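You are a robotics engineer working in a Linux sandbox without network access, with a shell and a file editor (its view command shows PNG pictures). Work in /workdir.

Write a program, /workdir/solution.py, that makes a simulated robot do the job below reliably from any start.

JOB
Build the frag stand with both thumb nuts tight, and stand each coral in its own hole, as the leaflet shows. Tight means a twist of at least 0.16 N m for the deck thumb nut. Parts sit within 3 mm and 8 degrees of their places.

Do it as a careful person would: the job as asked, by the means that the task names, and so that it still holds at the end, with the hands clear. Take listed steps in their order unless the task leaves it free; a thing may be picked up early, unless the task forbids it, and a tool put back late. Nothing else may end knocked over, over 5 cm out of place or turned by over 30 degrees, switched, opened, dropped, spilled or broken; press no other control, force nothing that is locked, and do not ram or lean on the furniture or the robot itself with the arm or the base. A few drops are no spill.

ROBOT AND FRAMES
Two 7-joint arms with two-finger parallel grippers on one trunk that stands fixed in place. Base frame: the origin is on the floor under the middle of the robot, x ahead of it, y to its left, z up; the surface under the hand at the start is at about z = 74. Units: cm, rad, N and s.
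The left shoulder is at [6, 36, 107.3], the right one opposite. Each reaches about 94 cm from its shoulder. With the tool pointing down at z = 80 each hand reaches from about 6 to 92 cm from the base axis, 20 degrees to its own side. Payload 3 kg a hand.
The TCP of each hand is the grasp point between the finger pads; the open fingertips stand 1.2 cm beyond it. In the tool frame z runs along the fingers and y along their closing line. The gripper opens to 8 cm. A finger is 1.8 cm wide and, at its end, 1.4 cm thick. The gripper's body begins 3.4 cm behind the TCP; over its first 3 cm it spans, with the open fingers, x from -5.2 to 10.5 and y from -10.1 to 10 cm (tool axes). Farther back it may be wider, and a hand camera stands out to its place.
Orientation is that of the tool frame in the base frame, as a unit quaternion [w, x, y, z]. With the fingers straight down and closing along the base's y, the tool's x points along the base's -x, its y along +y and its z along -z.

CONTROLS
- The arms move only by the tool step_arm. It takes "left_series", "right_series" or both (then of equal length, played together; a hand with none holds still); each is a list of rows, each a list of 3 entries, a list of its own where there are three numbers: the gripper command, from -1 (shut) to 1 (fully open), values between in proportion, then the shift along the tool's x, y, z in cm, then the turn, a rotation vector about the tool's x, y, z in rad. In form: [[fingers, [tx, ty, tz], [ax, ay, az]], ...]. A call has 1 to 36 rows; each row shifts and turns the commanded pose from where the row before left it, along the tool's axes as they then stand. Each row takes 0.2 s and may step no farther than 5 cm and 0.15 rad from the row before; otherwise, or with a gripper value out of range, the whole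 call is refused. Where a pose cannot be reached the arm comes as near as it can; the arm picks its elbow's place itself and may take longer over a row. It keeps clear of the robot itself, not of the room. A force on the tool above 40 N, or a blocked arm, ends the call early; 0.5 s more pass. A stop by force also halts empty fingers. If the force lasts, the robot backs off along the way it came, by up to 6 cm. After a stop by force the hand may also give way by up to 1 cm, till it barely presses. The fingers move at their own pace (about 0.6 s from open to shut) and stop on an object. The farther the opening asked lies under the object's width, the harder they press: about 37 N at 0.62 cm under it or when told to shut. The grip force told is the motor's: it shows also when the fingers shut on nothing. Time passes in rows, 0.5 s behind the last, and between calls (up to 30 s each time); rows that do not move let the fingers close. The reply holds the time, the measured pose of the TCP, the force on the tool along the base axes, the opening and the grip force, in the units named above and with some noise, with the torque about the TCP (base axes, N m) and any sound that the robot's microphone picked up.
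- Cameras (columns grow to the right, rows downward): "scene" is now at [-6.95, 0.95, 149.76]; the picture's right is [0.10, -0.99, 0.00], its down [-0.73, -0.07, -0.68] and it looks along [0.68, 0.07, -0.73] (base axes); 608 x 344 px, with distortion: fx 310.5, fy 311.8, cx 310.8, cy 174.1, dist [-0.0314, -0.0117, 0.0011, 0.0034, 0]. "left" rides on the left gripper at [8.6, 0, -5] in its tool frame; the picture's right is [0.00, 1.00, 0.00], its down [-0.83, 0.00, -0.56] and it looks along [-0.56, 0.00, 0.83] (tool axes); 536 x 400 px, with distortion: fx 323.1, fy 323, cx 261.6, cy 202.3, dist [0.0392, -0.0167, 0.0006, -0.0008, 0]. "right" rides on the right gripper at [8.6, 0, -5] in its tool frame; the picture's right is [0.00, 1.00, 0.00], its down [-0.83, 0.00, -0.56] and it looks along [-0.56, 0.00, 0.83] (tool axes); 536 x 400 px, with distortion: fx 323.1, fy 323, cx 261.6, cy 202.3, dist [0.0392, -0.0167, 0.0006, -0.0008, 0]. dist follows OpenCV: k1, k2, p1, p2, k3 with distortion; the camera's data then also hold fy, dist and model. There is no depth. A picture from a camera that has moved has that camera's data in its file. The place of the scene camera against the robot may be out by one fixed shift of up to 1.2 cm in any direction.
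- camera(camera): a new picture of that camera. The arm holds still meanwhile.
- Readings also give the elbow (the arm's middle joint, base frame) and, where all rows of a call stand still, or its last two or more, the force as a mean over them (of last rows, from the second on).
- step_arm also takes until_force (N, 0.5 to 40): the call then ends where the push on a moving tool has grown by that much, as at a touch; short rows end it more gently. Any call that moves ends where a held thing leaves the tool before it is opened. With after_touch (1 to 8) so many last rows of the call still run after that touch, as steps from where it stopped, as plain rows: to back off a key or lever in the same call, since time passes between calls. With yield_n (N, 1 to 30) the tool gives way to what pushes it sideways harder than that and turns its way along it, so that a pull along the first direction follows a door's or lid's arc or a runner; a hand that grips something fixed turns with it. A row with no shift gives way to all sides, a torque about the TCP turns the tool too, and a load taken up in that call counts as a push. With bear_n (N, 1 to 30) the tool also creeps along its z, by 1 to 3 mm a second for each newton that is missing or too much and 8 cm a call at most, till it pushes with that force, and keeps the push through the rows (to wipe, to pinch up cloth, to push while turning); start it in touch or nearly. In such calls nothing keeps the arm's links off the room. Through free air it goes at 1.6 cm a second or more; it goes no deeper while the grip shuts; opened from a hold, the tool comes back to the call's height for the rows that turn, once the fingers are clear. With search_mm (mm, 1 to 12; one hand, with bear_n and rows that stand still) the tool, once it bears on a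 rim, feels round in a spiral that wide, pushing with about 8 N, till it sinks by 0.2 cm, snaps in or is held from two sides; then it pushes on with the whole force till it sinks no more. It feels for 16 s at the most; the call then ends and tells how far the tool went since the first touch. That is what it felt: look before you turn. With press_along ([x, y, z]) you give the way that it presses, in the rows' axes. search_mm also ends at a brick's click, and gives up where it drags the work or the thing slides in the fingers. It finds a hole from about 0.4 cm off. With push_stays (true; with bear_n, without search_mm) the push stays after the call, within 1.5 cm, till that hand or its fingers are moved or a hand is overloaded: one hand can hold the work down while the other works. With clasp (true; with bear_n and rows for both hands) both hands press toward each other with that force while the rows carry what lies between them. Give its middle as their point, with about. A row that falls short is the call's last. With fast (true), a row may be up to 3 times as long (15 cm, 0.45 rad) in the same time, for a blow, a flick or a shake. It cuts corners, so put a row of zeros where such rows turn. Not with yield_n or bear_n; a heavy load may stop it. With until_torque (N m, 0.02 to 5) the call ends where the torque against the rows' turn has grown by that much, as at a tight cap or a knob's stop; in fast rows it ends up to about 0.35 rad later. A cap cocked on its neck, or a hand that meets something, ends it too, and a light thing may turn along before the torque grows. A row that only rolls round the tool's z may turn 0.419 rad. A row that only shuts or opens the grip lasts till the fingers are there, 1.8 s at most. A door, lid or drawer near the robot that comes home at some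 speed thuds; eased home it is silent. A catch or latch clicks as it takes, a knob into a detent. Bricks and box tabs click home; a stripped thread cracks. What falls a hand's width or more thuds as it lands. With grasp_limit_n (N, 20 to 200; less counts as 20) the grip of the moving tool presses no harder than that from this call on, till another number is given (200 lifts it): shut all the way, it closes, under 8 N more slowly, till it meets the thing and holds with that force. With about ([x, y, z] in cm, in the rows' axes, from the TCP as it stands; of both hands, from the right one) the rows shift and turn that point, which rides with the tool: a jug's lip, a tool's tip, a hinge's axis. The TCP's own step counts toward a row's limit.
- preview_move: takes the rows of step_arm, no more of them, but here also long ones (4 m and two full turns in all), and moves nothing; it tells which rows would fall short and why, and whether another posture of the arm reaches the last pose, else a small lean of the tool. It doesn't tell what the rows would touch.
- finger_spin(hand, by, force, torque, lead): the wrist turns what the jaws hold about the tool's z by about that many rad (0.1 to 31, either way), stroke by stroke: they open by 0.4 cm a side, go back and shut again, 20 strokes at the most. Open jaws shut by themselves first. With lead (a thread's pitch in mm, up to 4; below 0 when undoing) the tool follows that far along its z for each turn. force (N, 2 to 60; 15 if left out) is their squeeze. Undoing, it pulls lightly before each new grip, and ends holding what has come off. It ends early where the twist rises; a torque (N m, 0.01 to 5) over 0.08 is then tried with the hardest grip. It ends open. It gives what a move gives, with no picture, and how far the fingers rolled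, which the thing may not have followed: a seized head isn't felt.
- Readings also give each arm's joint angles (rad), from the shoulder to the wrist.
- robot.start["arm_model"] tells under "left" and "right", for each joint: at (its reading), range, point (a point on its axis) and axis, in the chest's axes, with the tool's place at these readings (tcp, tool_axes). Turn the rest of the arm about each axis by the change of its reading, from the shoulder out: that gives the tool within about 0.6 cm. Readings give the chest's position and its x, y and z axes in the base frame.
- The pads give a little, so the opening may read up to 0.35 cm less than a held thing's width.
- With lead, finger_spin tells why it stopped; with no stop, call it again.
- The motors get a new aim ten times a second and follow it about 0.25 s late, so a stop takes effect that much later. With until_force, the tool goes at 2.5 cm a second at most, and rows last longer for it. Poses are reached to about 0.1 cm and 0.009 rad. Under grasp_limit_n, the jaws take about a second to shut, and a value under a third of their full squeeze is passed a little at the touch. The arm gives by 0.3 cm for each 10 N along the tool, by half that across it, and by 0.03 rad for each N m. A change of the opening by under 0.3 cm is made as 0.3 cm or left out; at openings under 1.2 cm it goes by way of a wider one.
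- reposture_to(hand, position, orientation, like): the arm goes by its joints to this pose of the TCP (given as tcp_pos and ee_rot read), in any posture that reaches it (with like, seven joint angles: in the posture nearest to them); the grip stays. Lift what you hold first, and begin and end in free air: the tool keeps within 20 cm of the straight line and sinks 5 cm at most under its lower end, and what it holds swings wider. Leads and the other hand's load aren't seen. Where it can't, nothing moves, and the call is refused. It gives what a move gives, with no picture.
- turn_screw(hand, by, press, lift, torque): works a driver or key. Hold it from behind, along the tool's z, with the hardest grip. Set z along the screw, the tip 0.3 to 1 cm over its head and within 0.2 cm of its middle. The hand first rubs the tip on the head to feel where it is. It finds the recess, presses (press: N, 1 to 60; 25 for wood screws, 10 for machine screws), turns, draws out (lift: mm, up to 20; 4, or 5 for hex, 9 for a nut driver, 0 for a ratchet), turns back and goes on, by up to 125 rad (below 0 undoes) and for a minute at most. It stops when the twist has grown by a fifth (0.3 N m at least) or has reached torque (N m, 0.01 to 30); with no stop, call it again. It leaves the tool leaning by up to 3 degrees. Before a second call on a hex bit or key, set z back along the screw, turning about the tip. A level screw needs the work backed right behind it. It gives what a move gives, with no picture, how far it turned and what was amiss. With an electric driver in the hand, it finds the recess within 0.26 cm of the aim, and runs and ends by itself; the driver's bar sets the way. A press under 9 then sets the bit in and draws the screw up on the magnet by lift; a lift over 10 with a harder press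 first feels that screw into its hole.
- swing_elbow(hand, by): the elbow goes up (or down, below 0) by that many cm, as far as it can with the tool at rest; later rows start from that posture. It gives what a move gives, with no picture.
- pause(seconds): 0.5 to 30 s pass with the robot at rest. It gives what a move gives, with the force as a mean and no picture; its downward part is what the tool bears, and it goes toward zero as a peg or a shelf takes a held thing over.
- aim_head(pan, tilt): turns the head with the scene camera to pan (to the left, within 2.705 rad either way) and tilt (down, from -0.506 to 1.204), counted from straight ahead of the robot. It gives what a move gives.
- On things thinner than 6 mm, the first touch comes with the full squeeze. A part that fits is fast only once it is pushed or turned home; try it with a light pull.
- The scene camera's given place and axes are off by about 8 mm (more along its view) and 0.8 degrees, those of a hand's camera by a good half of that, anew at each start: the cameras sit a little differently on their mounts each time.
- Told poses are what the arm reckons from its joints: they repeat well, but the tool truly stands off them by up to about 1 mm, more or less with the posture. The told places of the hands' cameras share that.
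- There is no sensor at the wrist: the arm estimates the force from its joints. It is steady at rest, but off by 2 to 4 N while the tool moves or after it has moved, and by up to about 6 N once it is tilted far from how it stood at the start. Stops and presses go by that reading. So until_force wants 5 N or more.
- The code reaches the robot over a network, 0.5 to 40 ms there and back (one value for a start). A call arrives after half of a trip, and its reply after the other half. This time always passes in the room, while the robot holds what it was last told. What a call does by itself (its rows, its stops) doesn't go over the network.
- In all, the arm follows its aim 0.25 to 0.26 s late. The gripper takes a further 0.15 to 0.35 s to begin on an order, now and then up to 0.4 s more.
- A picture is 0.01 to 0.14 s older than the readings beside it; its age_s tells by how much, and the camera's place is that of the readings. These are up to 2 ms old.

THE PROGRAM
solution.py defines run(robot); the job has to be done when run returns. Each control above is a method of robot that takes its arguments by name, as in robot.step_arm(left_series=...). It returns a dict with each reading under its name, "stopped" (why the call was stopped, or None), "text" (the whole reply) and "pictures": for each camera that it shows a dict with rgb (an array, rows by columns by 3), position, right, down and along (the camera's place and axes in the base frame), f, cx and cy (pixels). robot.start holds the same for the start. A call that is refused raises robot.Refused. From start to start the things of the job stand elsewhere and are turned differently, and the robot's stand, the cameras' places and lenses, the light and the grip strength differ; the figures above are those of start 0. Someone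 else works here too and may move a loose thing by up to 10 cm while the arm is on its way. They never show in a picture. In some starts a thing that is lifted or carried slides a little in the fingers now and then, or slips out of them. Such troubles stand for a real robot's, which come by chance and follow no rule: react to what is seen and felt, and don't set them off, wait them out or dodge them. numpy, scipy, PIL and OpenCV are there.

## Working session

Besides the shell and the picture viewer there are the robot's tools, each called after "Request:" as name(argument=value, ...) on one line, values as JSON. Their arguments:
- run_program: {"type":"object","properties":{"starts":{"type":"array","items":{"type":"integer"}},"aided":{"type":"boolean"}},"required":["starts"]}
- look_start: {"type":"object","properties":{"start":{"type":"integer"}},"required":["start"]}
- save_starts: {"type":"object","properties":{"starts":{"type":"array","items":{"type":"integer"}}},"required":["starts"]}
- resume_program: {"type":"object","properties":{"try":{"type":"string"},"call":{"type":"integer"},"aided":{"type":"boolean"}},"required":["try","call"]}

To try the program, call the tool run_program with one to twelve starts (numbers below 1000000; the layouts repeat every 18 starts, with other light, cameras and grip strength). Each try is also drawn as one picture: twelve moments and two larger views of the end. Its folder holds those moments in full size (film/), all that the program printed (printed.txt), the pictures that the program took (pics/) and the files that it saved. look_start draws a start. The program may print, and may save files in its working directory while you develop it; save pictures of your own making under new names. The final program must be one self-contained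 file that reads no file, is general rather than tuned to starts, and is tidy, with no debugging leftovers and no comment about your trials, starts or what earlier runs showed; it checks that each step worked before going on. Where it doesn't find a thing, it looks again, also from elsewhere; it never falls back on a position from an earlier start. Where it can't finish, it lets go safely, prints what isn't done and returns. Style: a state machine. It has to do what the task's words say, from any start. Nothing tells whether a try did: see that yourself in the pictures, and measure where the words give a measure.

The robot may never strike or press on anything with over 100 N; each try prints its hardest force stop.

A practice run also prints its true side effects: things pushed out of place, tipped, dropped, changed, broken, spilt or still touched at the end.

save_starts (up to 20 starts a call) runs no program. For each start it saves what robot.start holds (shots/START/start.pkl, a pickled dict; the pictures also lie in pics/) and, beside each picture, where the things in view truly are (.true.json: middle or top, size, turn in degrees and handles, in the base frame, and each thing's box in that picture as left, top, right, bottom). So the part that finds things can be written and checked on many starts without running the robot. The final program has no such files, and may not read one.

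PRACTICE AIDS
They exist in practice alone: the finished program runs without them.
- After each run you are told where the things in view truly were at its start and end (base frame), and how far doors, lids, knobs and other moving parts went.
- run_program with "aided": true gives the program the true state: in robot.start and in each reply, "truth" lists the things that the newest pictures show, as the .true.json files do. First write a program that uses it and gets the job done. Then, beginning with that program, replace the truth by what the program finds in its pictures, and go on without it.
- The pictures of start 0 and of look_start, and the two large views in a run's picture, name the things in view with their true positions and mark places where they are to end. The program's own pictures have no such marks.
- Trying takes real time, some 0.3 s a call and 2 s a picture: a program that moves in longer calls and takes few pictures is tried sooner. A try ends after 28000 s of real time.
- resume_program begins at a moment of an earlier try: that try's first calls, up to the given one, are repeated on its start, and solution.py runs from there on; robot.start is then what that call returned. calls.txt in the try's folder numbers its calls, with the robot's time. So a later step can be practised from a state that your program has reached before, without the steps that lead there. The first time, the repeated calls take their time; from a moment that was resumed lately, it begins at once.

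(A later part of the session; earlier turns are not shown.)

```bash
cd /workdir && cat dev/p4_parts.py dev/p5_arm.py
```

```text
# ---------------------------------------------------------------- corals, nuts and spacers

HUES = {"red": 1, "orange": 23, "yellow": 52, "green": 118, "teal": 173, "blue": 222, "purple": 267, "pink": 334}

# Each shape is a stack of cylinders: bottom, top, radius, how solid, how coloured, how bare.
PLUG = ((0.0, 1.6, 0.54, 1, 0, 1), (1.6, 2.4, 1.5, 1, 0, 1))
SHAPES = {kind: np.array(layers, np.float32) for kind, layers in {
    "branch": PLUG + ((2.4, 2.55, 1.3, 1, 1, 0), (2.55, 5.8, 0.5, 0.9, 1, 0), (3.4, 6.4, 1.1, 0.4, 1, 0)),
    "dome": PLUG + ((2.4, 3.2, 1.38, 1, 1, 0), (3.2, 3.8, 1.17, 1, 1, 0), (3.8, 4.25, 0.75, 1, 1, 0)),
    "polyp": PLUG + ((2.4, 2.55, 1.3, 1, 1, 0), (2.55, 3.5, 1.05, 0.8, 1, 0), (3.5, 4.05, 1.33, 0.85, 0.95, 0)),
    "nut": ((0.0, 0.5, 0.7, 1, 1, 0), (0.5, 1.7, 1.22, 1, 1, 0)),
    "spacer": ((0.0, 4.0, 1.08, 1, 1, 0),)}.items()}
CORALS = ("branch", "dome", "polyp")
HEIGHTS = {"branch": 6.6, "dome": 4.4, "polyp": 4.2, "nut": 1.7, "spacer": 4.0}


@dataclass
class Body:
    """A round part: the middle of its bottom and its axis."""
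    kind: str
    colour: str
    foot: np.ndarray
    axis: np.ndarray

    def at(self, height):
        return self.foot + self.axis * height

    @property
    def middle(self):
        return self.at(HEIGHTS[self.kind] / 2)

    @property
    def tilt(self):
        return math.acos(np.clip(self.axis[2], -1, 1))

    def skin(self):
        """Points all over its outside."""
        spokes = ring(14)[:, :2] @ np.array(across(self.axis))
        rings = [self.at(z) + spokes * (radius + 0.7 * (1 - solid))
                 for low, high, radius, solid in SHAPES[self.kind][:, :4]
                 for z in np.linspace(low, high, 2 + int((high - low) / 0.9))]
        return np.concatenate([*rings, self.at(HEIGHTS[self.kind]) + spokes[::3] * 0.5, self.foot[None]])

    def placed(self, middle, axis):
        return Body(self.kind, self.colour, middle - axis * HEIGHTS[self.kind] / 2, axis)


def wide_areas(view, mask):
    """The parts of a mask that are too wide to belong to a coral or a spacer."""
    size = int(4.2 * view.lens[0, 0] / max(view.place[2] - TABLE - 3, 12.0)) | 1
    wide = cv2.morphologyEx(mask.astype(np.uint8), cv2.MORPH_OPEN, np.ones((size, size), np.uint8))
    return cv2.dilate(wide, np.ones((7, 7), np.uint8))


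def colour_maps(view, colour):
    """How far each pixel shows a colour and a bare plug, and how much it tells about either."""
    if colour not in view.maps:
        rgb = cv2.GaussianBlur(view.rgb, (0, 0), 0.6)
        hue, saturation, value = cv2.split(cv2.cvtColor(rgb, cv2.COLOR_RGB2HSV))
        vivid = np.clip((saturation - 0.33) / 0.14, 0, 1) * np.clip(value / 0.06 - 1, 0, 1)
        if colour == "black":
            dark = np.clip((0.7 - rgb[..., 2] / TABLE_COLOUR[2]) / 0.2, 0, 1) * (1 - vivid * (value > 0.2))
            tells = 1 - wide_areas(view, dark > 0.1)
            maps = [dark * tells, 0 * dark, tells, 0 * dark]
        else:
            gaps = abs((np.arange(361)[:, None] - list(HUES.values()) + 180) % 360 - 180)
            own = vivid * (gaps.argmin(axis=1) == list(HUES).index(colour))[hue.astype(int)]
            warmth = (rgb[..., 0] - rgb[..., 2]) / (rgb[..., 0] + rgb[..., 2] + 0.03)
            bare = np.clip((warmth + 0.06) / 0.08, 0, 1) * (1 - vivid)
            tells = 1 - vivid * (own == 0)
            maps = [own, bare, tells, tells * (1 - wide_areas(view, (warmth > -0.06) | (view.raw[..., 2] > 250)))]
        view.maps[colour] = np.round(np.dstack(maps) * 255).astype(np.uint8)
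    return view.maps[colour] * np.float32(1 / 255)


class Sight:
    """The rays of some pictures round a place, and what each of them shows."""

    def __init__(self, views, colour, centre, scenery, pitch, radius=3.9):
        span = np.arange(-radius, radius + 0.01, pitch)
        a, b = (g[np.hypot(*np.meshgrid(span, span)) <= radius] for g in np.meshgrid(span, span))
        parts = [np.zeros((0, 10))]
        for view in views:
            first, second = across(unit(centre - view.place))
            points = centre + np.outer(a, first) + np.outer(b, second)
            values, seen = (found[0] for found in view.sample(colour_maps(view, colour), points[None]))
            rays = unit(points - view.place)
            over, hidden = scenery.screens(points, rays)
            sharp = min(1.0, 30.0 / np.linalg.norm(centre - view.place)) ** 2
            weights = values[:, 2:] * (sharp * seen * np.where(hidden, values[:, 0], 1))[:, None]
            weights[:, 1] *= 0.7 * ~over
            if colour == "black":
                weights[:, 0] *= ~over | (values[:, 0] < 0.1)
            parts.append(np.c_[points - centre, rays, values[:, :2], weights][weights[:, 0] > 0.01])
        table = np.concatenate(parts).astype(np.float32).T.copy()
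        self.centre, self.pitch = centre, pitch
        self.points, self.rays, self.shown, self.weights = table[:3], table[3:6], table[6:8], table[8:]

    def paint(self, bodies, soft):
        """What the rays would show of each of several placings of one body: colour, then plug."""
        bottom, top, radius, solid, coloured, bare = SHAPES[bodies[0].kind].T[:, :, None, None]
        feet = np.array([body.foot - self.centre for body in bodies], np.float32)
        axes = np.array([body.axis for body in bodies], np.float32)
        cos = axes @ self.rays
        sin = np.sqrt(np.maximum(1 - cos * cos, 1e-5))
        depth = -feet @ self.rays
        depth += (self.points * self.rays).sum(axis=0)
        up = (axes @ self.points - (axes * feet).sum(axis=1)[:, None] - depth * cos) / sin
        square = (self.points ** 2).sum(axis=0) - 2 * feet @ self.points + (feet ** 2).sum(axis=1)[:, None]
        side = np.sqrt(np.maximum(square - depth * depth - up * up, 1e-5))
        beyond = abs(up - (top + bottom) / 2 * sin) - (top - bottom) / 2 * sin
        flat = radius * np.maximum(abs(cos), 0.03)
        p, q = np.maximum(beyond, 0) / flat, side / radius
        size = np.sqrt(p * p + q * q)
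        gap = size * (size - 1) / np.sqrt((p / flat) ** 2 + (q / radius) ** 2)
        gap = np.maximum(np.maximum(gap, side - radius), beyond - flat)
        covers = solid * np.clip(0.5 - gap / (2 * soft), 0, 1)
        tints, images = np.stack([coloured, bare], axis=1), []
        for order in (1, -1):
            image = np.zeros((2, *cos.shape), np.float32)
            for cover, tint in zip(covers[::order], tints[::order]):
                image += cover * (tint - image)
            images.append(image)
        return np.where(cos < 0, *images).swapaxes(0, 1)

    def scores(self, bodies, soft=0.15):
        """Agreement, from 0 to 1, of each placing with the pictures."""
        painted = self.paint(bodies, soft)
        return (2 * (self.weights * painted * self.shown).sum(axis=(1, 2))
                / ((self.weights * (painted ** 2 + self.shown ** 2)).sum(axis=(1, 2)) + 0.3 / self.pitch ** 2))

    def fit(self, body, freedoms, softs):
        """The placing that suits the pictures best; each freedom is a likely shift and turn."""
        def shifted(values):
            change = values @ freedoms
            return body.placed(body.middle + change[:3], turn(change[3:]) @ body.axis)

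        values, nudges = np.zeros(len(freedoms)), np.diag(0.04 / np.linalg.norm(freedoms * [1, 1, 1, 2, 2, 2], axis=1))
        root = np.sqrt(self.weights).ravel() * self.pitch / 0.06
        for soft in softs:
            painted = self.paint([shifted(values + nudge) for nudge in (0 * values, *nudges)], soft)
            painted = painted.reshape(len(painted), -1)
            slopes = (painted[1:] - painted[0]) / nudges.diagonal()[:, None] * root
            misses = (self.shown.ravel() - painted[0]) * root
            values = values + np.linalg.solve(slopes @ slopes.T + np.eye(len(values)), slopes @ misses - values)
        return shifted(values)


SLIDING = np.eye(6)[:2] * 2.0


def tumbling(body):
    return np.r_[np.eye(6)[:3] * 2.0, np.c_[np.zeros((2, 3)), across(body.axis)]]


def nearest_views(views, point, count):
    showing = [view for view in views if view.sample(view.raw, point + ring(4)[None] * 1.2)[1].all()]
    return sorted(showing, key=lambda view: np.linalg.norm(view.place - point))[:count]


def locate(views, kind, colour, spot, scenery):
    """How a part of this kind stands or lies near a spot, and how well that suits the pictures."""
    views = nearest_views(views, spot, 6)
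    level = scenery.level_at(spot)
    rough = Sight(views, colour, spot, scenery, 0.33, 4.6)
    standing = Body(kind, colour, np.array([spot[0], spot[1], level]), UP)
    if kind in CORALS and any(np.linalg.norm(hole - standing.foot) < 1.2 for hole in scenery.holes()):
        standing.foot[2] -= STEM
    standing = rough.fit(standing, SLIDING, (0.7, 0.5, 0.3, 0.3))
    best = standing
    if rough.scores([standing], 0.25)[0] < 0.8:
        head = 1.2 if kind in CORALS else 0.0
        axes = [turn(heading(angle) * tilt) @ UP for tilt, count in ((1.6, 12), (2.5, 4))
                for angle in np.arange(count) * math.tau / count]
        tries = [standing.placed(np.array([spot[0], spot[1], level + 1.5]) - head * axis * [1, 1, 0], axis)
                 for axis in axes]
        tries = [tries[i] for i in np.argsort(-rough.scores(tries, 0.6))[:3]]
        tries = [rough.fit(body, tumbling(body), (0.7, 0.6, 0.5, 0.4, 0.3, 0.3)) for body in tries]
        tries = [body for body in tries if body.tilt > 0.3 and -1.7 < body.skin()[:, 2].min() - level < 1.0]
        best = [standing, *tries][np.argmax(rough.scores([standing, *tries], 0.25) + np.eye(len(tries) + 1)[0] * 0.03)]
    return refine(views, best, scenery)


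def refine(views, body, scenery, softs=(0.3, 0.2, 0.12, 0.12)):
    """Fit a body closely; one that stands is kept standing."""
    sight = Sight(views, body.colour, body.middle, scenery, 0.16)
    body = sight.fit(body, SLIDING if body.tilt == 0 else tumbling(body), softs)
    return body, sight.scores([body])[0]


def colour_spots(views, colour, scenery):
    """The places where most pictures show a patch of a colour, the clearest first."""
    hiding = scenery.solids() if colour == "black" else scenery.solids()[len(scenery.slabs()):]
    maps = [colour_maps(view, colour)[..., 0] * ~view.cover(hiding, 1) for view in views]
    levels = (75.2, 76.8, 78.5, 80.5, 83.0)
    votes = np.array([top_down(views, maps, z) for z in levels])
    votes = ndimage.gaussian_filter(votes, (0, 1.3, 1.3)) - ndimage.gaussian_filter(votes, (0, 6, 6))
    votes *= scenery.open_ground(GRID)
    peaks = np.argwhere((votes == ndimage.maximum_filter(votes, (9, 11, 11))) & (votes > 0.05))
    return [GRID[i, j] + UP * levels[k] for k, i, j in sorted(peaks, key=lambda peak: -votes[tuple(peak)])]


def find_bodies(views, colour, kinds, scenery, others=()):
    """For each wanted kind of one colour its body and score, or None; `others` are known already."""
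    def apart(place, bodies):
        return all(np.linalg.norm(place - body.middle) > 2.3 for body in bodies)

    fits, best, total = {kind: [None] for kind in kinds}, [None] * len(kinds), 0.0
    spots = [spot for spot in colour_spots(views, colour, scenery) if apart(spot, others)]
    for spot in spots[:len(kinds) + 6]:
        for kind in fits:
            body, score = locate(views, kind, colour, spot, scenery)
            if apart(body.middle, others):
                fits[kind].append((body, score))
        for choice in itertools.product(*(fits[kind] for kind in kinds)):
            chosen = [fit for fit in choice if fit]
            worth = sum(score - 0.5 - 0.12 * (body.tilt > 0) for body, score in chosen)
            if worth > total and all(apart(a.middle, [b]) for (a, _), (b, _) in itertools.combinations(chosen, 2)):
                best, total = choice, worth
        if total > 0.35 * len(kinds):
            break
    return best


# ---------------------------------------------------------------- the arms

class Trouble(Exception):
    """A step did not go as it should."""


@dataclass
class Pose:
    """Place and axes of a tool."""
    place: np.ndarray
    axes: np.ndarray

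    def moved(self, shift):
        return Pose(self.place + shift, self.axes)

    def raised(self, height):
        return self.moved(UP * height)

    def carry(self, local):
        """Base-frame places of points in the tool frame."""
        return local @ self.axes.T + self.place

    def local(self, points):
        return (points - self.place) @ self.axes

    def lean_and_yaw(self):
        """The axes as a lean (a level rotation vector) after a yaw with the fingers down."""
        along = self.axes[:, 2]
        lean = unit(np.cross(-UP, along)) * math.acos(np.clip(-along[2], -1, 1))
        side = turn(-lean) @ self.axes[:, 1]
        return lean, math.atan2(-side[0], side[1])


def pose_at(x, y, z, yaw=0.0, pitch=0.0):
    return Pose(np.array([x, y, z], float), pointing_down(yaw, pitch))


class Chain:
    """An arm's kinematics."""

    def __init__(self, start, hand):
        model, chest = start["arm_model"][hand], np.array(start["chest axes"], float)
        self.side = 1 if hand == "left" else -1
        self.at = np.array(model["at"])
        self.low, self.high = np.array(model["range"]).T
        self.points = np.array(model["point"]) @ chest + start["chest position"]
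        self.axes = np.array(model["axis"]) @ chest
        self.tcp = np.array(model["tcp"]) @ chest + start["chest position"]
        self.tool = Rotation.from_matrix((np.array(model["tool_axes"]) @ chest).T).as_matrix()

    def bearing(self, place):
        return math.atan2(place[1] - self.points[0, 1], place[0] - self.points[0, 0])

    def yaw_of(self, pose, roll=None):
        """A pose's yaw, counted round the way on which the last joint is nearest to `roll`."""
        roll = (self.low[6] + self.high[6]) / 2 if roll is None else roll
        near = self.bearing(pose.place) + self.side * roll
        return near + wrap(pose.lean_and_yaw()[1] - near)

    def roll_of(self, pose):
        """About the last joint's angle at a pose."""
        return self.side * (self.yaw_of(pose) - self.bearing(pose.place))

    def roll_left(self, roll):
        """How far the last joint can still turn a nut down."""
        return roll - self.low[6] if self.side > 0 else self.high[6] - roll

    def forward(self, angles):
        count = len(angles)
        spin, shift = np.tile(np.eye(3), (count, 1, 1)), np.zeros((count, 3))
        points, axes = np.empty((count, 7, 3)), np.empty((count, 7, 3))
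        for i in range(7):
            points[:, i], axes[:, i] = spin @ self.points[i] + shift, spin @ self.axes[i]
            spin = spin @ turn((angles[:, i] - self.at[i])[:, None] * self.axes[i])
            shift = points[:, i] - spin @ self.points[i]
        return spin @ self.tcp + shift, spin @ self.tool, points, axes

    def solve(self, poses):
        """For each pose: whether it is well in reach, and the places of the wrist and the elbow."""
        places, goals = np.array([p.place for p in poses]), np.array([p.axes for p in poses])
        angles = np.array([[-self.side * self.bearing(p.place), 0.5, 0.0, 1.7, 0.0, 1.0, self.roll_of(p)]
                           for p in poses])
        low, high = self.low + 0.12, self.high - 0.12
        low[3] = 0.68
        for _ in range(16):
            tcp, tool, points, axes = self.forward(angles)
            error = np.c_[(places - tcp) / 30, turn_vector(goals @ tool.transpose(0, 2, 1))]
            jacobian = np.concatenate([np.cross(axes, tcp[:, None] - points) / 30, axes], axis=2)
            gram = jacobian.transpose(0, 2, 1) @ jacobian + 1e-3 * np.eye(6)
            step = (jacobian @ np.linalg.solve(gram, error[..., None]))[..., 0]
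            angles = np.clip(angles + np.clip(step, -0.4, 0.4), low, high)
        return np.linalg.norm(error, axis=1) < 0.004, points[:, 5], points[:, 3]

    def between(self, start, end, step, angle, roll=None):
        """Poses from `start` (left out) to `end`, turning the way that the last joint allows."""
        lean0, lean1 = start.lean_and_yaw()[0], end.lean_and_yaw()[0]
        yaw0, yaw1 = self.yaw_of(start, roll), self.yaw_of(end)
        if abs(wrap(yaw1 - yaw0)) < 0.05:
            yaw1 = yaw0 + wrap(yaw1 - yaw0)
        count = max(1, math.ceil(np.linalg.norm(end.place - start.place) / step),
                    math.ceil((np.linalg.norm(lean1 - lean0) + abs(yaw1 - yaw0)) / angle))
        return [Pose(start.place + t * (end.place - start.place),
                     turn(lean0 + t * (lean1 - lean0)) @ pointing_down(yaw0 + t * (yaw1 - yaw0)))
                for t in np.arange(1, count + 1) / count]


class Arm:
    """One arm: its readings, the pose that it was told, and its moves."""

    def __init__(self, robot, hand):
        self.robot, self.hand = robot, hand
        self.chain = Chain(robot.start, hand)
        self.mount = np.zeros(6)
        self.gain = np.full(3, 1 / 255, np.float32)
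        self.read(robot.start)
        self.aim, self.opening = self.pose, self.width
        self.parked = False

    def read(self, reply):
        w, x, y, z = reply[self.hand + "_ee_rot"]
        self.pose = Pose(np.array(reply[self.hand + "_tcp_pos"], float), Rotation.from_quat([x, y, z, w]).as_matrix())
        self.width = reply[self.hand + "_width"]
        self.force = np.array(reply[self.hand + "_force"], float)
        self.roll = reply[self.hand + "_joint angles"][6]
        self.stopped = reply["stopped"] or ""

    def settle(self, reply, exact=True):
        """Take a move's reply, and keep track of the pose that the arm now aims at."""
        self.read(reply)
        slip = turn_vector(self.pose.axes @ self.aim.axes.T)
        drift = self.pose.place - self.aim.place
        if self.stopped or not exact or np.linalg.norm(drift) > 0.3 or np.linalg.norm(slip) > 0.03:
            self.aim = self.pose
        else:
            self.aim = Pose(self.aim.place + 0.25 * drift, turn(0.25 * slip) @ self.aim.axes)

    def row(self, shift=(0, 0, 0), spin=(0, 0, 0)):
        return [float(np.clip(self.opening / 4 - 1, -1, 1)), [float(v) for v in shift], [float(v) for v in spin]]

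    def rows_along(self, poses):
        """Rows that take the aim through poses."""
        rows = []
        for pose in poses:
            rows.append(self.row(self.aim.local(pose.place), turn_vector(self.aim.axes.T @ pose.axes)))
            self.aim = pose
        return rows

    def route(self, waypoints, step=4.5):
        """One pose for each row of a move through waypoints, with a rest at each corner."""
        poses, roll = [self.aim], self.roll
        for waypoint in waypoints:
            poses += poses[-1:] * (len(poses) > 1) + self.chain.between(poses[-1], waypoint, step, 0.145, roll)
            roll = None
        return poses[1:]

    def play(self, rows, exact=True, **options):
        self.settle(self.robot.step_arm(**{self.hand + "_series": rows}, **options), exact)

    def move(self, *waypoints, step=4.5, opening=None):
        """Go through waypoints in free air."""
        self.opening = self.opening if opening is None else opening
        poses = self.route(waypoints, step)
        for first in range(0, len(poses), 36):
            self.play(self.rows_along(poses[first:first + 36]))
            if self.stopped:
                raise Trouble(f"the {self.hand} arm was stopped: {self.stopped}")
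        if np.linalg.norm(self.pose.place - waypoints[-1].place) > 0.8:
            raise Trouble(f"the {self.hand} arm fell short")

    def trim(self, pose, within=0.06):
        """Work off what a move has left of its sideways error."""
        for _ in range(3):
            miss, slip = pose.place - self.pose.place, turn_vector(pose.axes @ self.pose.axes.T)
            if np.linalg.norm(miss[:2]) < within and abs(miss[2]) < 2 * within and np.linalg.norm(slip) < within / 8:
                return
            self.play(self.rows_along([Pose(self.aim.place + 0.8 * miss, turn(0.7 * slip) @ self.aim.axes)]))

    def grip(self, opening, **options):
        self.opening = opening
        self.play([self.row()], **options)

    def look(self, solids):
        """A picture from this hand; `solids` are the things known to hide the table."""
        picture = self.robot.camera(camera=self.hand)["pictures"][self.hand]
        view = View(picture, self.hand, self.mount, self.pose.place, self.pose.axes, self.width)
        if not self.mount.any():
            view.correct(margin=18)
        view.balance(solids, self.gain)
        self.gain = view.gain
        return view


def move_together(arms, waypoints):
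    """Move both arms at once, each through its own waypoints."""
    routes = [arm.route(way) for arm, way in zip(arms, waypoints)]
    length = max(map(len, routes))
    routes = [route + route[-1:] * (length - len(route)) for route in routes]
    for first in range(0, length, 36):
        series = {arm.hand + "_series": arm.rows_along(route[first:first + 36]) for arm, route in zip(arms, routes)}
        reply = arms[0].robot.step_arm(**series)
        for arm in arms:
            arm.settle(reply)
        if reply["stopped"]:
            raise Trouble(f"the arms were stopped: {reply['stopped']}")
```

```bash
cd /workdir && cat dev/p6_plan.py dev/load.py tmp/plan_all.py tmp/par.sh
```

```text
# ---------------------------------------------------------------- room to move

# Palm, its upper half, the plug on its back, the camera with its bracket, and the wrist.
HAND_BOXES = [((-2.05, -10.2, -6.7), (2.05, 10.2, -3.4)), ((-3.2, -10.4, -11.5), (3.2, 10.4, -6.7)),
              ((-5.2, -1.9, -9.0), (-2.0, 1.9, -4.4)), ((7.0, -1.5, -6.6), (10.5, 1.5, -4.8)),
              ((2.0, -2.4, -10.0), (11.2, 2.4, -6.6)), ((-4.6, -4.6, -22.0), (4.6, 4.6, -11.5))]
ARM_RADIUS = 7.5


def box_gaps(points, boxes):
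    """Distance of points from the nearest of some boxes; below zero inside."""
    points, gaps = np.moveaxis(points, -1, 0), np.inf
    for low, high in boxes:
        beyond = [np.maximum(a - values, values - b) for values, a, b in zip(points, low, high)]
        outside = np.sqrt(sum(np.maximum(values, 0) ** 2 for values in beyond))
        gaps = np.minimum(gaps, outside + np.minimum(np.maximum.reduce(beyond), 0))
    return gaps


def edge_points(corners, pitch):
    """Points along the closed line through some corners."""
    return np.concatenate([np.linspace(a, b, int(np.linalg.norm(b - a) / pitch) + 2)
                           for a, b in zip(corners, np.roll(corners, -1, axis=0))])


def hand_points(pose, opening):
    """Points along the edges of a hand."""
    loops = ((0, 1, 3, 2), (4, 5, 7, 6), (0, 4), (1, 5), (2, 6), (3, 7))
    return pose.carry(np.concatenate([edge_points(box_corners(*box)[list(loop)], 0.9)
                                      for box in finger_boxes(opening) + HAND_BOXES for loop in loops]))


class Room:
    """What a hand has to keep clear of; the plate that holds `site` may be come close to."""

    def __init__(self, scenery, bodies, site=None, extra=()):
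        self.leaflet, self.slabs = scenery.leaflet, []
        points = [body.skin() for body in bodies] + list(extra)
        points += [scenery.base.points([(u, v, z) for z in np.arange(STUD_TOP, BASE_TOP, -0.7)]) + spoke
                   for u, v in STUDS for spoke in ring(4) * STUD_RADIUS
                   if site is None or np.linalg.norm((scenery.base.at(u, v) - site)[:2]) > 1.0]
        for plate, half, under in scenery.slabs():
            holds = site is not None and abs(site[2] - plate.top) < 1.8 and (abs(plate.local(site)[:2]) < half).all()
            top = plate.top - 1.2 * holds
            self.slabs.append((plate, [((-half[0], -half[1], min(under, top)), (*half, top))]))
            points.append(edge_points(plate.box(half, under, top)[[1, 3, 7, 5]], 0.6))
        if self.leaflet:
            points.append(edge_points(scenery.solids()[-1][[0, 1, 4, 3]], 1.0))
        self.points = np.concatenate(points).astype(np.float32)

    def distance(self, points):
        """Distance of points from the table, the plates and the leaflet."""
        gaps = (points[..., 2] - TABLE - 0.15) * 3
        for plate, box in self.slabs:
            gaps = np.minimum(gaps, box_gaps(plate.local(points), box))
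        if self.leaflet:
            u, v, z = np.moveaxis(self.leaflet.local(points), -1, 0)
            front = ((z - TABLE) * LEAFLET_DEPTH - v * (LEAFLET_TOP - TABLE)) / math.hypot(LEAFLET_DEPTH, LEAFLET_TOP - TABLE)
            beyond = np.maximum.reduce([front, abs(u) - LEAFLET_HALF, z - LEAFLET_TOP, v - 20.0])
            gaps = np.minimum(gaps, beyond - 0.3)
        return gaps

    def clearance(self, poses, opening, load=()):
        """For each pose the least gap between the room and the hand with the boxes of its load."""
        places = np.array([pose.place for pose in poses], np.float32)
        axes = np.array([pose.axes for pose in poses], np.float32)
        boxes = finger_boxes(opening) + HAND_BOXES + list(load)
        corners = np.concatenate([box_corners(*box) for box in boxes])
        gaps = self.distance(corners @ axes.transpose(0, 2, 1) + places[:, None]).min(axis=1)
        reach = 22.0 if load else 16.0
        near = self.points[((self.points > places.min(axis=0) - reach) & (self.points < places.max(axis=0) + reach)).all(axis=1)]
        return np.minimum(gaps, box_gaps((near - places[:, None]) @ axes, boxes).min(axis=1, initial=9.0))

    def reaches(self, arm, poses):
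        """Which poses an arm reaches with its links off the large things."""
        reached, wrists, elbows = arm.chain.solve(poses)
        flanges = np.array([pose.carry(np.array([0.0, 0.0, -20.7])) for pose in poses])
        links = np.stack([flanges, wrists, (2 * wrists + elbows) / 3, (wrists + 2 * elbows) / 3], axis=1)
        return reached & (self.distance(links).min(axis=1) > ARM_RADIUS) & (links[..., 2].min(axis=1) > TABLE + 12)

    def way(self, arm, goal, opening, load=()):
        """Waypoints of a free move to a goal: straight if that is clear, else higher and nearer the robot."""
        start = arm.aim
        margin = min(1.8, self.clearance([start, goal], opening, load).min() - 0.2)
        straight = arm.chain.between(start, goal, 1.5, 0.1, arm.roll)
        if margin > 0.5 and self.clearance(straight, opening, load).min() > margin and self.reaches(arm, straight).all():
            return [goal]
        for rise, limit in sorted(itertools.product((0, 3, 6, 10, 15, 22), (99, 66, 54, 44)), key=lambda c: c[0] - c[1] / 4):
            z = max(start.place[2], goal.place[2]) + rise
            high = [pose.raised(z - pose.place[2]) for pose in (start, goal)]
            near = [pose.moved([min(0.0, limit - pose.place[0]), 0.0, 0.0]) for pose in high]
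            level = [high[0], *near, high[1]]
            poses = [high[0]]
            for k, (a, b) in enumerate(zip(level, level[1:])):
                poses += arm.chain.between(a, b, 1.5, 0.1, arm.roll if k < 2 else None)
            if self.clearance(poses, opening, load).min() > 1.8 and self.reaches(arm, poses).all():
                stops = [start, *level, goal]
                return [b for a, b in zip(stops, stops[1:]) if np.linalg.norm(b.place - a.place) + abs(b.axes - a.axes).sum() > 0.05] or [goal]
        raise Trouble(f"the {arm.hand} arm finds no free way")


# ---------------------------------------------------------------- grips

@dataclass(eq=False)
class Grip:
    """How a part sits in a hand: its foot in the tool frame, and its axis's lean from -z towards x."""
    foot: np.ndarray
    lean: float
    width: float
    cost: float = 0.0
    deep: bool = False

    @property
    def axis(self):
        return np.array([math.sin(self.lean), 0.0, -math.cos(self.lean)])

    def body(self, part, pose):
        return Body(part.kind, part.colour, pose.carry(self.foot), pose.axes @ self.axis)

    def pose(self, body, closing):
        """The tool's pose for this grip on a body, with the fingers closing about along a line."""
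        y = unit(closing - body.axis * (closing @ body.axis))
        level, sin, cos = np.cross(body.axis, y), math.sin(self.lean), math.cos(self.lean)
        axes = np.c_[sin * body.axis + cos * level, y, sin * level - cos * body.axis]
        return Pose(body.foot - axes @ self.foot, axes)

    def as_taken(self, body, pose):
        """This grip as it comes out when the fingers shut on a body at a pose."""
        axis = body.axis @ pose.axes
        return replace(self, foot=pose.local(body.foot) * [1, 0, 1], lean=math.atan2(axis[0], -axis[2]))

    def boxes(self, part):
        """The held part's extent in the tool frame."""
        if part.kind == "deck":
            return [(self.foot - [*DECK_HALF, DECK_THICK], self.foot + [*DECK_HALF, 0.0])]
        skin = Body(part.kind, part.colour, self.foot, self.axis).skin()
        return [(skin.min(axis=0), skin.max(axis=0))]


def grip_at(height, x, z, degrees, width, cost, deep=False):
    """The grip that has the point at a height on the part's axis at (x, z) in the tool frame."""
    grip = Grip(np.array([x, 0.0, z]), math.radians(degrees), width, cost, deep)
    return replace(grip, foot=grip.foot - grip.axis * height)


def setting_grips(kind):
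    """Grips from above that leave a part's lower end free; corals are taken by the disc of the plug."""
    if kind == "deck":
        return [grip_at(0.4, x, 0.3, 0, 5.0, abs(x) / 4) for x in (0, 2.3, -2.3, 4.6, -4.6)]
    grips = []
    for degrees in (0, 10, -10, 20, -20, 32, -32, 45, -45):
        sin, cos, cost = abs(math.sin(math.radians(degrees))), math.cos(math.radians(degrees)), abs(degrees) / 30
        if kind == "spacer":
            grips.append(grip_at(3.0, 0.0, 0.1, degrees, 2.15, cost))
        elif kind == "nut":
            grips.append(grip_at(1.1, 0.0, 0.6 + 0.5 * sin, degrees, 2.4, cost))
        else:
            deep = abs(degrees) > 25
            z = 1.2 - ((0.7 if deep else 0.25) - 0.6 * sin) / cos
            z = max(z, 0.9 if deep else 1.2) if kind == "branch" else z
            grips.append(grip_at(2.0, -0.3 * np.sign(degrees), z, degrees, 2.85, cost + deep, deep))
    return grips


def offering_grips(kind):
    """Grips on the lower end of a part that lies, which leave room for a setting grip."""
    grips = []
    for degrees, z in itertools.product((90, -90, 110, -110, 130, -130, 155, -155, 180), (0.3, 0.75)):
        spread = 0.9 * (abs(math.sin(math.radians(degrees))) + abs(math.cos(math.radians(degrees))))
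        cost = abs(abs(degrees) - 110) / 100 + z
        if kind == "nut":
            grips.append(grip_at(1.1, 0.0, z + 0.1, degrees, 2.4, cost))
        else:
            limit, width = (1.8, 2.15) if kind == "spacer" else (1.4, 1.08)
            grips.append(grip_at(limit - spread + (z - 0.3) * abs(math.cos(math.radians(degrees))), 0.0, z, degrees, width, cost))
    return sorted(grips, key=lambda grip: grip.cost)


def shifting_grips(kind):
    """Grips on the thick of a part that lies, good only to lay it down elsewhere."""
    height, width = {"spacer": (2.0, 2.15), "nut": (1.1, 2.4)}.get(kind, (2.0, 2.85))
    return [grip_at(height, x, z, sign * degrees, width, abs(x) + z / 2 + abs(degrees - 90) / 100)
            for z in (0.3, 0.8) for x in (0.0, 0.5, -0.5) for degrees in (90, 70, 110, 50, 130) for sign in (1, -1)]


@dataclass
class Stance:
    """A pose for a grip, the opening that there is room for, and how much speaks against them."""
    pose: Pose
    opening: float
    cost: float


HOVER = 7.0


def stances(arm, grip, body, room, slacks, closings=None, way_out=np.zeros(3)):
    """All ways in which an arm can come down to a grip on a body, and go up again."""
    if closings is None:
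        closings = ring(24)[:, :2] @ np.array(across(body.axis))
    poses = [pose for pose in (grip.pose(body, closing) for closing in closings) if pose.axes[2, 2] < -0.45]
    if poses:
        reached = room.reaches(arm, poses + [pose.raised(HOVER) for pose in poses]).reshape(2, -1).all(axis=0)
        poses = list(itertools.compress(poses, reached))
    shifts = [UP * z for z in (0.0, 1.0, 2.5, 5.0)] + [way_out * t + UP * 0.2 for t in (0.5, 1.0) if way_out.any()]
    found = {}
    for squeeze, slack in enumerate(slacks):
        tight = [k for k in range(len(poses)) if k not in found or found[k].cost > 0.4 * squeeze + 0.3]
        if not tight:
            break
        gaps = room.clearance([poses[k].moved(shift) for k in tight for shift in shifts], grip.width + slack)
        for k, gap in zip(tight, gaps.reshape(len(tight), -1).min(axis=1)):
            cost = 0.4 * squeeze + 3 * max(0.0, 1.0 - gap) ** 2 + 0.6 * (1 + poses[k].axes[2, 2])
            if gap > 0.03 and (k not in found or cost < found[k].cost):
                found[k] = Stance(poses[k], grip.width + slack, cost)
    return list(found.values())


def meeting(giver, taker, part, offered, room):
    """Where one hand presents a part and how the other takes it: both poses and the taker's grip."""
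    held = hand_points(Pose(np.zeros(3), np.eye(3)), offered.width + 1.0)
    body = Body(part.kind, part.colour, offered.foot, offered.axis)
    level = np.cross(offered.axis, [0.0, 1.0, 0.0])
    for grip in setting_grips(part.kind)[:5]:
        options = []
        for closing in (np.eye(3)[1], -np.eye(3)[1], level, -level):
            taken = grip.pose(body, closing)
            local = taken.local(held)
            if box_gaps(local, finger_boxes(grip.width)).min() < 0.1 or box_gaps(local, HAND_BOXES).min() < 0.8:
                continue
            half = math.acos(np.clip(taken.axes[2, 2], -1, 1)) / 2
            for x, y, z, swing, share, yaw in itertools.product(
                    (50, 42), (0, 12, -12), (92, 98), (0.0, 0.4, -0.4), (1.0, 0.7, 1.3), (-math.pi / 2, math.pi / 2)):
                axes = turn(UP * swing) @ turn([-giver.chain.side * half * share, 0.0, 0.0]) @ pointing_down(yaw)
                first = Pose(np.array([x, y, z], float), axes)
                second = Pose(first.carry(taken.place), axes @ taken.axes)
                if (first.axes[1, 2] - second.axes[1, 2]) * taker.chain.side > 1.6 * math.sin(half):
                    cost = abs(share - 1) + abs(swing) + abs(y) / 30 + z / 15 - x / 30 - 0.3 * second.axes[2, 0]
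                    options.append((cost, first, second))
        options = sorted(options, key=lambda option: option[0])[:240]
        if options:
            _, firsts, seconds = zip(*options)
            backs = [pose.moved(-HOVER * pose.axes[:, 2]) for pose in seconds]
            good = room.reaches(giver, firsts) & room.reaches(taker, seconds) & room.reaches(taker, backs)
            for k in np.flatnonzero(good):
                if room.clearance([firsts[k], seconds[k]], 8.0).min() > 2.5:
                    return firsts[k], seconds[k], grip
    return None


# ---------------------------------------------------------------- what goes where

@dataclass(frozen=True)
class Part:
    """A part of the kit, its place on the base, and its foot's height there and on first touch."""
    kind: str
    colour: str
    u: float
    v: float
    level: float
    entry: float

    def __str__(self):
        return f"{self.colour} {self.kind}" + " coral" * (self.kind in CORALS)


NUT_START, NUT_TIGHT = 82.35, DECK_TOP
PARTS = (
    *(Part("spacer", "black", u, v, BASE_TOP, STUD_TOP) for u, v in STUDS),
    Part("deck", "white", 0.0, STUDS[0][1], DECK_TOP - DECK_THICK, STUD_TOP),
    *(Part("nut", "blue", u, v, NUT_TIGHT, STUD_TOP) for u, v in STUDS),
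    *(Part("branch", colour, u, STUDS[0][1], DECK_TOP - STEM, DECK_TOP)
      for colour, (u, _) in zip(("purple", "green", "pink", "blue", "yellow"), DECK_HOLES)),
    *(Part(kind, colour, u, v, BASE_TOP - STEM, BASE_TOP)
      for kind, colour, (u, v) in zip(("dome", "polyp") * 3, ("red", "green", "teal", "orange", "yellow", "purple"), BASE_HOLES)))
DECK = PARTS[2]


@dataclass(eq=False)
class Seat:
    """Where a part is to be set down: on a plate, or with no plate on the table at (u, v)."""
    plate: Plate
    u: float
    v: float
    level: float
    entry: float
    axis: tuple = (0.0, 0.0, 1.0)
    final: bool = False

    def body(self, part):
        foot = self.plate.at(self.u, self.v, self.level) if self.plate else np.array([self.u, self.v, self.level])
< truncated lines 292-309 >
...se parts' bodies, and the parts that are in place."""
    scenery: Scenery
    loose: dict
    done: set

    def home(self, part):
        level = NUT_START if part.kind == "nut" and part not in self.done else part.level
        return Seat(self.scenery.base, part.u, part.v, level, part.entry, final=True)

    def body(self, part):
        if part in self.done:
            return self.home(part).body(part)
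        if part is DECK:
            deck = self.scenery.deck
            return Body(part.kind, part.colour, deck.at(0.0, 0.0, deck.top - DECK_THICK), UP)
        return self.loose[part]

    def bodies(self, but=None):
        return [self.body(part) for part in (*self.loose, *self.done) if part is not DECK and part is not but]

    def room(self, but=None, site=None, extra=()):
        scenery = replace(self.scenery, deck=None, rest=None) if but is DECK else self.scenery
        return Room(scenery, self.bodies(but), site, extra)

    def with_part(self, part, body):
        """This world with a loose part elsewhere, or without it."""
        loose = {other: known for other, known in {**self.loose, part: body}.items() if known}
        return World(self.scenery, loose, self.done)

    def before(self, part):
        """This world as it will be when a part's turn has come."""
        done = self.done | set(PARTS[:PARTS.index(part)])
        scenery = replace(self.scenery, deck=mounted_deck(self.scenery.base)) if DECK in done else self.scenery
        return World(scenery, {other: body for other, body in self.loose.items() if other not in done}, done)

    def way_out(self, body):
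        """The level shift that frees a lying body from under the edge of a plate."""
        shift = np.zeros(3)
        for plate, half, _ in self.scenery.slabs() if body.tilt > 0 else ():
            skin, middle = plate.local(body.skin()), plate.local(body.middle)
            under = (abs(skin[:, :2]) < np.add(half, 0.1)).all(axis=1) & (skin[:, 2] < plate.top - 0.6)
            if under.any() and middle[2] < plate.top:
                k = np.argmax(abs(middle[:2]) - half)
                sign = np.sign(middle[k])
                shift += plate.axes[:, k] * sign * (half[k] + 0.3 - (skin[under, k] * sign).min())
        return shift

    def picks(self, arm, part, grip, body):
        on_plate = body.tilt == 0 and body.foot[2] > TABLE + 0.3 and part is not DECK
        if on_plate and grip.deep:
            return []
        closings = self.scenery.deck.axes[:, 1] * [[1], [-1]] if part is DECK else None
        room = self.room(part, body.foot if on_plate else None)
        return stances(arm, grip, body, room, (1.6, 0.9, 0.36), closings, self.way_out(body))

    def puts(self, arm, part, grip, seat):
        closings = seat.plate.axes[:, 1] * [[1], [-1]] if part is DECK else None
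        body = seat.body(part)
        found = stances(arm, grip, body, self.room(part, body.foot), (0.9, 0.45), closings)
        if part.kind == "nut" and seat.final:
            return [put for put in found if grip.lean == 0 and arm.chain.roll_left(arm.chain.roll_of(put.pose)) > 3.0]
        return found

    def direct(self, arms, part, seat, grips=None, shunned=()):
        """The best way for one hand to take a part to a seat, or None."""
        best, body = None, self.body(part)
        for grip, arm in itertools.product(grips or setting_grips(part.kind), arms):
            cost = grip.cost + max(0.0, -arm.chain.side * body.foot[1]) / 40 + 0.2 * arm.parked
            cost += 1.5 * shunned.count((arm.hand, round(grip.lean, 2)))
            if best and cost > best.cost - 0.1:
                continue
            picks = self.picks(arm, part, grip, body)
            for pick, put in itertools.product(picks, picks and self.puts(arm, part, grip, seat)):
                first, second = arm.chain.roll_of(pick.pose), arm.chain.roll_of(put.pose)
                total = cost + pick.cost + put.cost + 0.08 * (abs(first - arm.roll) + abs(second - first))
                if not best or total < best.cost:
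                    best = Errand(part, arm, grip, pick, seat, total)
        return best

    def by_both_hands(self, arms, part, shunned=()):
        """The best way to pick up a lying part and pass it on the right way up, or None."""
        body, options = self.body(part), []
        ends = [body, body.placed(body.middle, -body.axis)] if part.kind == "spacer" else [body]
        for grip, arm, end in itertools.product(offering_grips(part.kind), arms, ends):
            cost = grip.cost + max(0.0, -arm.chain.side * body.foot[1]) / 40
            cost += 1.5 * shunned.count((arm.hand, round(grip.lean, 2)))
            options += [Errand(part, arm, grip, pick, None, cost + pick.cost)
                        for pick in sorted(self.picks(arm, part, grip, end), key=lambda pick: pick.cost)[:1]]
        for errand in sorted(options, key=lambda option: option.cost)[:8]:
            taker = arms[1 - arms.index(errand.arm)]
            errand.meeting = meeting(errand.arm, taker, part, errand.grip, self.room(part))
            if errand.meeting:
                return errand
        return None

    def spare_seats(self, part, axis=UP):
        """Free holes in the racks for a standing coral, else free places on the table."""
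        scenery, others = self.scenery, np.array([body.middle[:2] for body in self.bodies(part)] + [[0.0, 0.0]])
        if part is DECK:
            return [Seat(scenery.rest, 0.0, 0.0, scenery.rest.top, scenery.rest.top)]
        if part.kind in CORALS and axis[2] > 0.99:
            seats = [Seat(rack, u, v, RACK_TOP - STEM, RACK_TOP) for rack in scenery.racks for u, v in RACK_HOLES]
        else:
            level = TABLE - Body(part.kind, part.colour, np.zeros(3), axis).skin()[:, 2].min()
            known = np.concatenate([solid[:, :2] for solid in scenery.solids()] + [others[:-1]])
            hull, room = cv2.convexHull(known.astype(np.float32)), self.room(part)
            seats = [Seat(None, x, y, level, level, tuple(axis)) for x in range(44, 80, 3) for y in range(-48, 49, 3)
                     if cv2.pointPolygonTest(hull, (x, y), True) > 2 and room.distance(np.array([x, y, TABLE + 2.5])) > 4.5]

        def crowding(seat):
            place = seat.body(part).middle
            gap = np.linalg.norm(others - place[:2], axis=1).min()
            handy = np.linalg.norm(place - self.home(part).body(part).foot) + 2 * abs(place[0] - 58)
            return math.inf if gap < 4.5 else handy / 8 - min(gap, 10) - min(abs(scenery.base.local(place)[0]), 26) / 3

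        return sorted((seat for seat in seats if crowding(seat) < math.inf), key=crowding)

    def good_seats(self, arms, part):
        """Spare seats from which a part can later be put in its place."""
        for seat in self.spare_seats(part)[:10]:
            later = self.with_part(part, seat.body(part)).before(part) if part is not DECK else None
            errand = later and later.direct(arms, part, later.home(part))
            if part is DECK or errand and errand.cost < AWKWARD:
                yield seat

    def aside(self, arms, part, shunned=()):
        """A way to bring a part to where it stands upright and handy, or a step towards that, or None."""
        body = self.body(part)
        if body.tilt > 0.9:
            errand = self.by_both_hands(arms, part, shunned)
            if errand and errand.cost < AWKWARD:
                return errand
            shifts = (self.direct(arms, part, seat, shifting_grips(part.kind), shunned)
                      for seat in self.spare_seats(part, body.axis)[:3])
            shift = next(filter(None, shifts), None)
            return min(filter(None, (errand, shift)), key=lambda option: option.cost, default=None)
        return next(filter(None, (self.direct(arms, part, seat, None, shunned) for seat in self.good_seats(arms, part))), None)

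    def next_errand(self, arms, shunned):
        """First set up what lies or will be hard to get at; then take the next part to its place."""
        waiting = [part for part in PARTS if part not in self.done]
        for part in waiting:
            if part in self.loose and part not in shunned["settled"]:
                later = self.before(part)
                errand = self.loose[part].tilt == 0 and later.direct(arms, part, later.home(part))
                errand = (not errand or errand.cost > AWKWARD) and self.aside(arms, part, shunned[part])
                if errand:
                    return errand
                shunned["settled"].append(part)
        part = waiting[0]
        errand = self.direct(arms, part, self.home(part), None, shunned[part])
        if errand:
            return errand
        place = self.body(part).foot
        for other in sorted(self.loose, key=lambda other: np.linalg.norm(self.loose[other].foot - place))[:5]:
            errand = self.aside(arms, other, shunned[other])
            if errand:
                return errand
        return None


AWKWARD = 5.0


import sys,glob,pickle,types,time,numpy as np,cv2
np.set_printoptions(precision=2,suppress=True,linewidth=170)
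src=''.join(open(f).read() for f in sorted(glob.glob('/workdir/dev/p[0-9]*.py')))
open('/workdir/dev/built.py','w').write(src)
sys.path.insert(0,'/workdir/dev')
import built as S
from built import *
def q2R(q): return Rotation.from_quat([q[1],q[2],q[3],q[0]]).as_matrix()
FILES={int(f.split('start')[1].split('/')[0]):f for f in sorted(glob.glob('/workdir/runs/01[16]_*/data.pkl'))}
STARTS=[s for s in FILES if s>=54]+[48,49,50,51,53]
def survey(s,tags=('s',)):
    d=pickle.load(open(FILES[s],'rb'))
    mounts={h:np.zeros(6) for h in HANDS}; views=[]; truth={}
    for x in d:
        for t in x['truth']:
            k=t['name']
            if k in('deck spacer','deck thumb nut'):
                L=truth.setdefault(k,[])
                if not any(np.linalg.norm(np.subtract(o['centre'],t['centre']))<1 for o in L): L.append(t)
            else: truth[k]=t
        h=x['cam']
        if h=='scene' or (tags and x['tag'] not in tags): continue
        r=x['readings']
        v=View(x['pic'],h,mounts[h],np.array(r[h+'_tcp_pos']),q2R(r[h+'_ee_rot']),r[h+'_width']); v.tag=x['tag']
        v.correct(18); v.balance([],np.ones(3,np.float32)/255); views.append(v)
    return views,truth
def bgr(rgb): return np.clip(rgb[...,::-1]*255,0,255).astype(np.uint8).copy()
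def sheet(ims,cols,out='/workdir/tmp/a.png',scale=1):
    H=max(i.shape[0] for i in ims); W=max(i.shape[1] for i in ims)
    ims=[cv2.copyMakeBorder(i if i.ndim==3 else cv2.cvtColor(i,8),0,H-i.shape[0],0,W-i.shape[1],0) for i in ims]
    while len(ims)%cols: ims.append(np.zeros_like(ims[0]))
    im=np.vstack([np.hstack(ims[i:i+cols]) for i in range(0,len(ims),cols)])
    if scale!=1: im=cv2.resize(im,None,fx=scale,fy=scale,interpolation=cv2.INTER_AREA if scale<1 else cv2.INTER_CUBIC)
    cv2.imwrite(out,im)
def scene_of(s,tags=('s',)):
    views,truth=survey(s,tags)
    import os; c=f'/workdir/tmp/scene{s}.pkl'
    if os.path.exists(c):
        sc,m=pickle.load(open(c,'rb'))
        for v in views: v.mount[:]=m[v.hand]; v.correct()
    else:
        sv=[v for v in views if v.tag=='s']
        deck,racks=find_white_plates(sv); sc=Scenery(find_base(sv),deck,racks,None); sc.leaflet=find_leaflet(sv,sc.solids())
        pickle.dump((sc,{v.hand:v.mount for v in views}),open(c,'wb'))
    for v in views: v.correct(); v.balance(sc.solids(),v.gain)
    return views,truth,sc
KINDS={'red':['dome'],'orange':['polyp'],'yellow':['branch','dome'],'green':['branch','polyp'],'teal':['dome'],'blue':['branch','nut','nut'],'purple':['branch','polyp'],'pink':['branch'],'black':['spacer','spacer']}
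def true_of(truth,colour,kind):
    return truth['deck spacer'] if kind=='spacer' else truth['deck thumb nut'] if kind=='nut' else [truth[f'{colour} {kind} coral']]
def outline(v,b,im,k=1,off=(0,0),col=(0,0,255)):
    a1,a2=across(b.axis); R=ring(28)
    for z0,z1,r,*_ in SHAPES[b.kind]:
        P=np.concatenate([b.at(z)+r*(R[:,:1]*a1+R[:,1:2]*a2) for z in (z0,z1)])
        q=((v.project(P)-off+.5)*k-.5)
        cv2.polylines(im,[cv2.convexHull(np.round(q).astype(np.int32))],True,col,1)
def crop(v,p,bodies=(),cm=4.5,size=200):
    r=int(cm*323/np.linalg.norm(v.place-p)); c=v.project(p).round().astype(int)
    im=cv2.copyMakeBorder(bgr(v.rgb),900,900,900,900,0)[c[1]+900-r:c[1]+900+r,c[0]+900-r:c[0]+900+r]
    if im.size==0: return np.zeros((size,size,3),np.uint8)
    im=cv2.resize(im,(size,size),interpolation=cv2.INTER_CUBIC)
    for b in bodies: outline(v,b,im,size/(2*r),c-r)
    return im
import sys,json,collections; sys.path.insert(0,'/workdir/dev')
from load import *
class R: pass
def world_of(s):
    import os; c=f'/workdir/tmp/world{s}.pkl'
    if not os.path.exists(c):
        views,truth,sc=scene_of(s); found={}
        for colour,kinds in KINDS.items():
            known=[b for L in found.values() for b in L] if colour=='black' else ()
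            found[colour]=[f[0] for f in find_bodies(views,colour,kinds,sc,known)]
        if s in (49,53): found['black']=[Body('spacer','black',np.array([*t['centre'][:2],74.]),UP) for t in truth['deck spacer']]
        pickle.dump((sc,found),open(c,'wb'))
    sc,found=pickle.load(open(c,'rb')); sc.rest=Plate(sc.deck.x,sc.deck.y,sc.deck.yaw,75.8); loose={}
    for colour,L in found.items():
        for kind in set(b.kind for b in L):
            B=sorted((b for b in L if b.kind==kind),key=lambda b:sc.base.local(b.foot)[0])
            loose.update(zip([p for p in PARTS if (p.kind,p.colour)==(kind,colour)],B))
    r=R(); r.start=pickle.load(open(f'shots/{s%18}/start.pkl','rb'))
    return World(sc,loose,set()),[Arm(r,h) for h in HANDS]
if __name__=='__main__':
  for s in [int(a) for a in sys.argv[1:]]:
    w,arms=world_of(s); sh=collections.defaultdict(list); t=time.time(); print('start',s,'layout',s%18); out=[]
    for n in range(30):
        if len(w.done)==16: break
        e=w.next_errand(arms,sh)
        if not e: out.append('STUCK'); break
        arm,grip=e.arm,e.grip; tag=f'{e.part.colour[:3]}.{e.part.kind[:3]} {arm.hand[0]}{np.degrees(grip.lean):.0f} {e.cost:.1f}'
        if e.meeting:
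            arm=arms[1-arms.index(arm)]; grip=e.meeting[2]; e.seat=next(st for st in w.good_seats(arms,e.part) if w.puts(arm,e.part,grip,st)); tag+=f' HANDOVER {e.meeting[0].place}'
        for a in arms: a.parked=a is not arm
        if e.seat.final:
            w.done.add(e.part); w.loose.pop(e.part,None)
            if e.part is DECK: w.scenery.deck=mounted_deck(w.scenery.base)
        else:
            w.loose[e.part]=e.seat.body(e.part); tag+=' ASIDE' if e.seat.plate else ' TABLE'
            if w.loose[e.part].tilt==0: sh['settled'].append(e.part)
        out.append(tag)
    print('   %.0fs'%(time.time()-t),' | '.join(out))
#!/bin/bash
export OMP_NUM_THREADS=1 OPENBLAS_NUM_THREADS=1
python3 $1 54 55 56 57 58 59 60 61 > tmp/o1 2>&1 &
sleep 1.5; python3 $1 62 63 64 65 48 49 50 51 53 > tmp/o2 2>&1; wait; cat tmp/o1 tmp/o2
```

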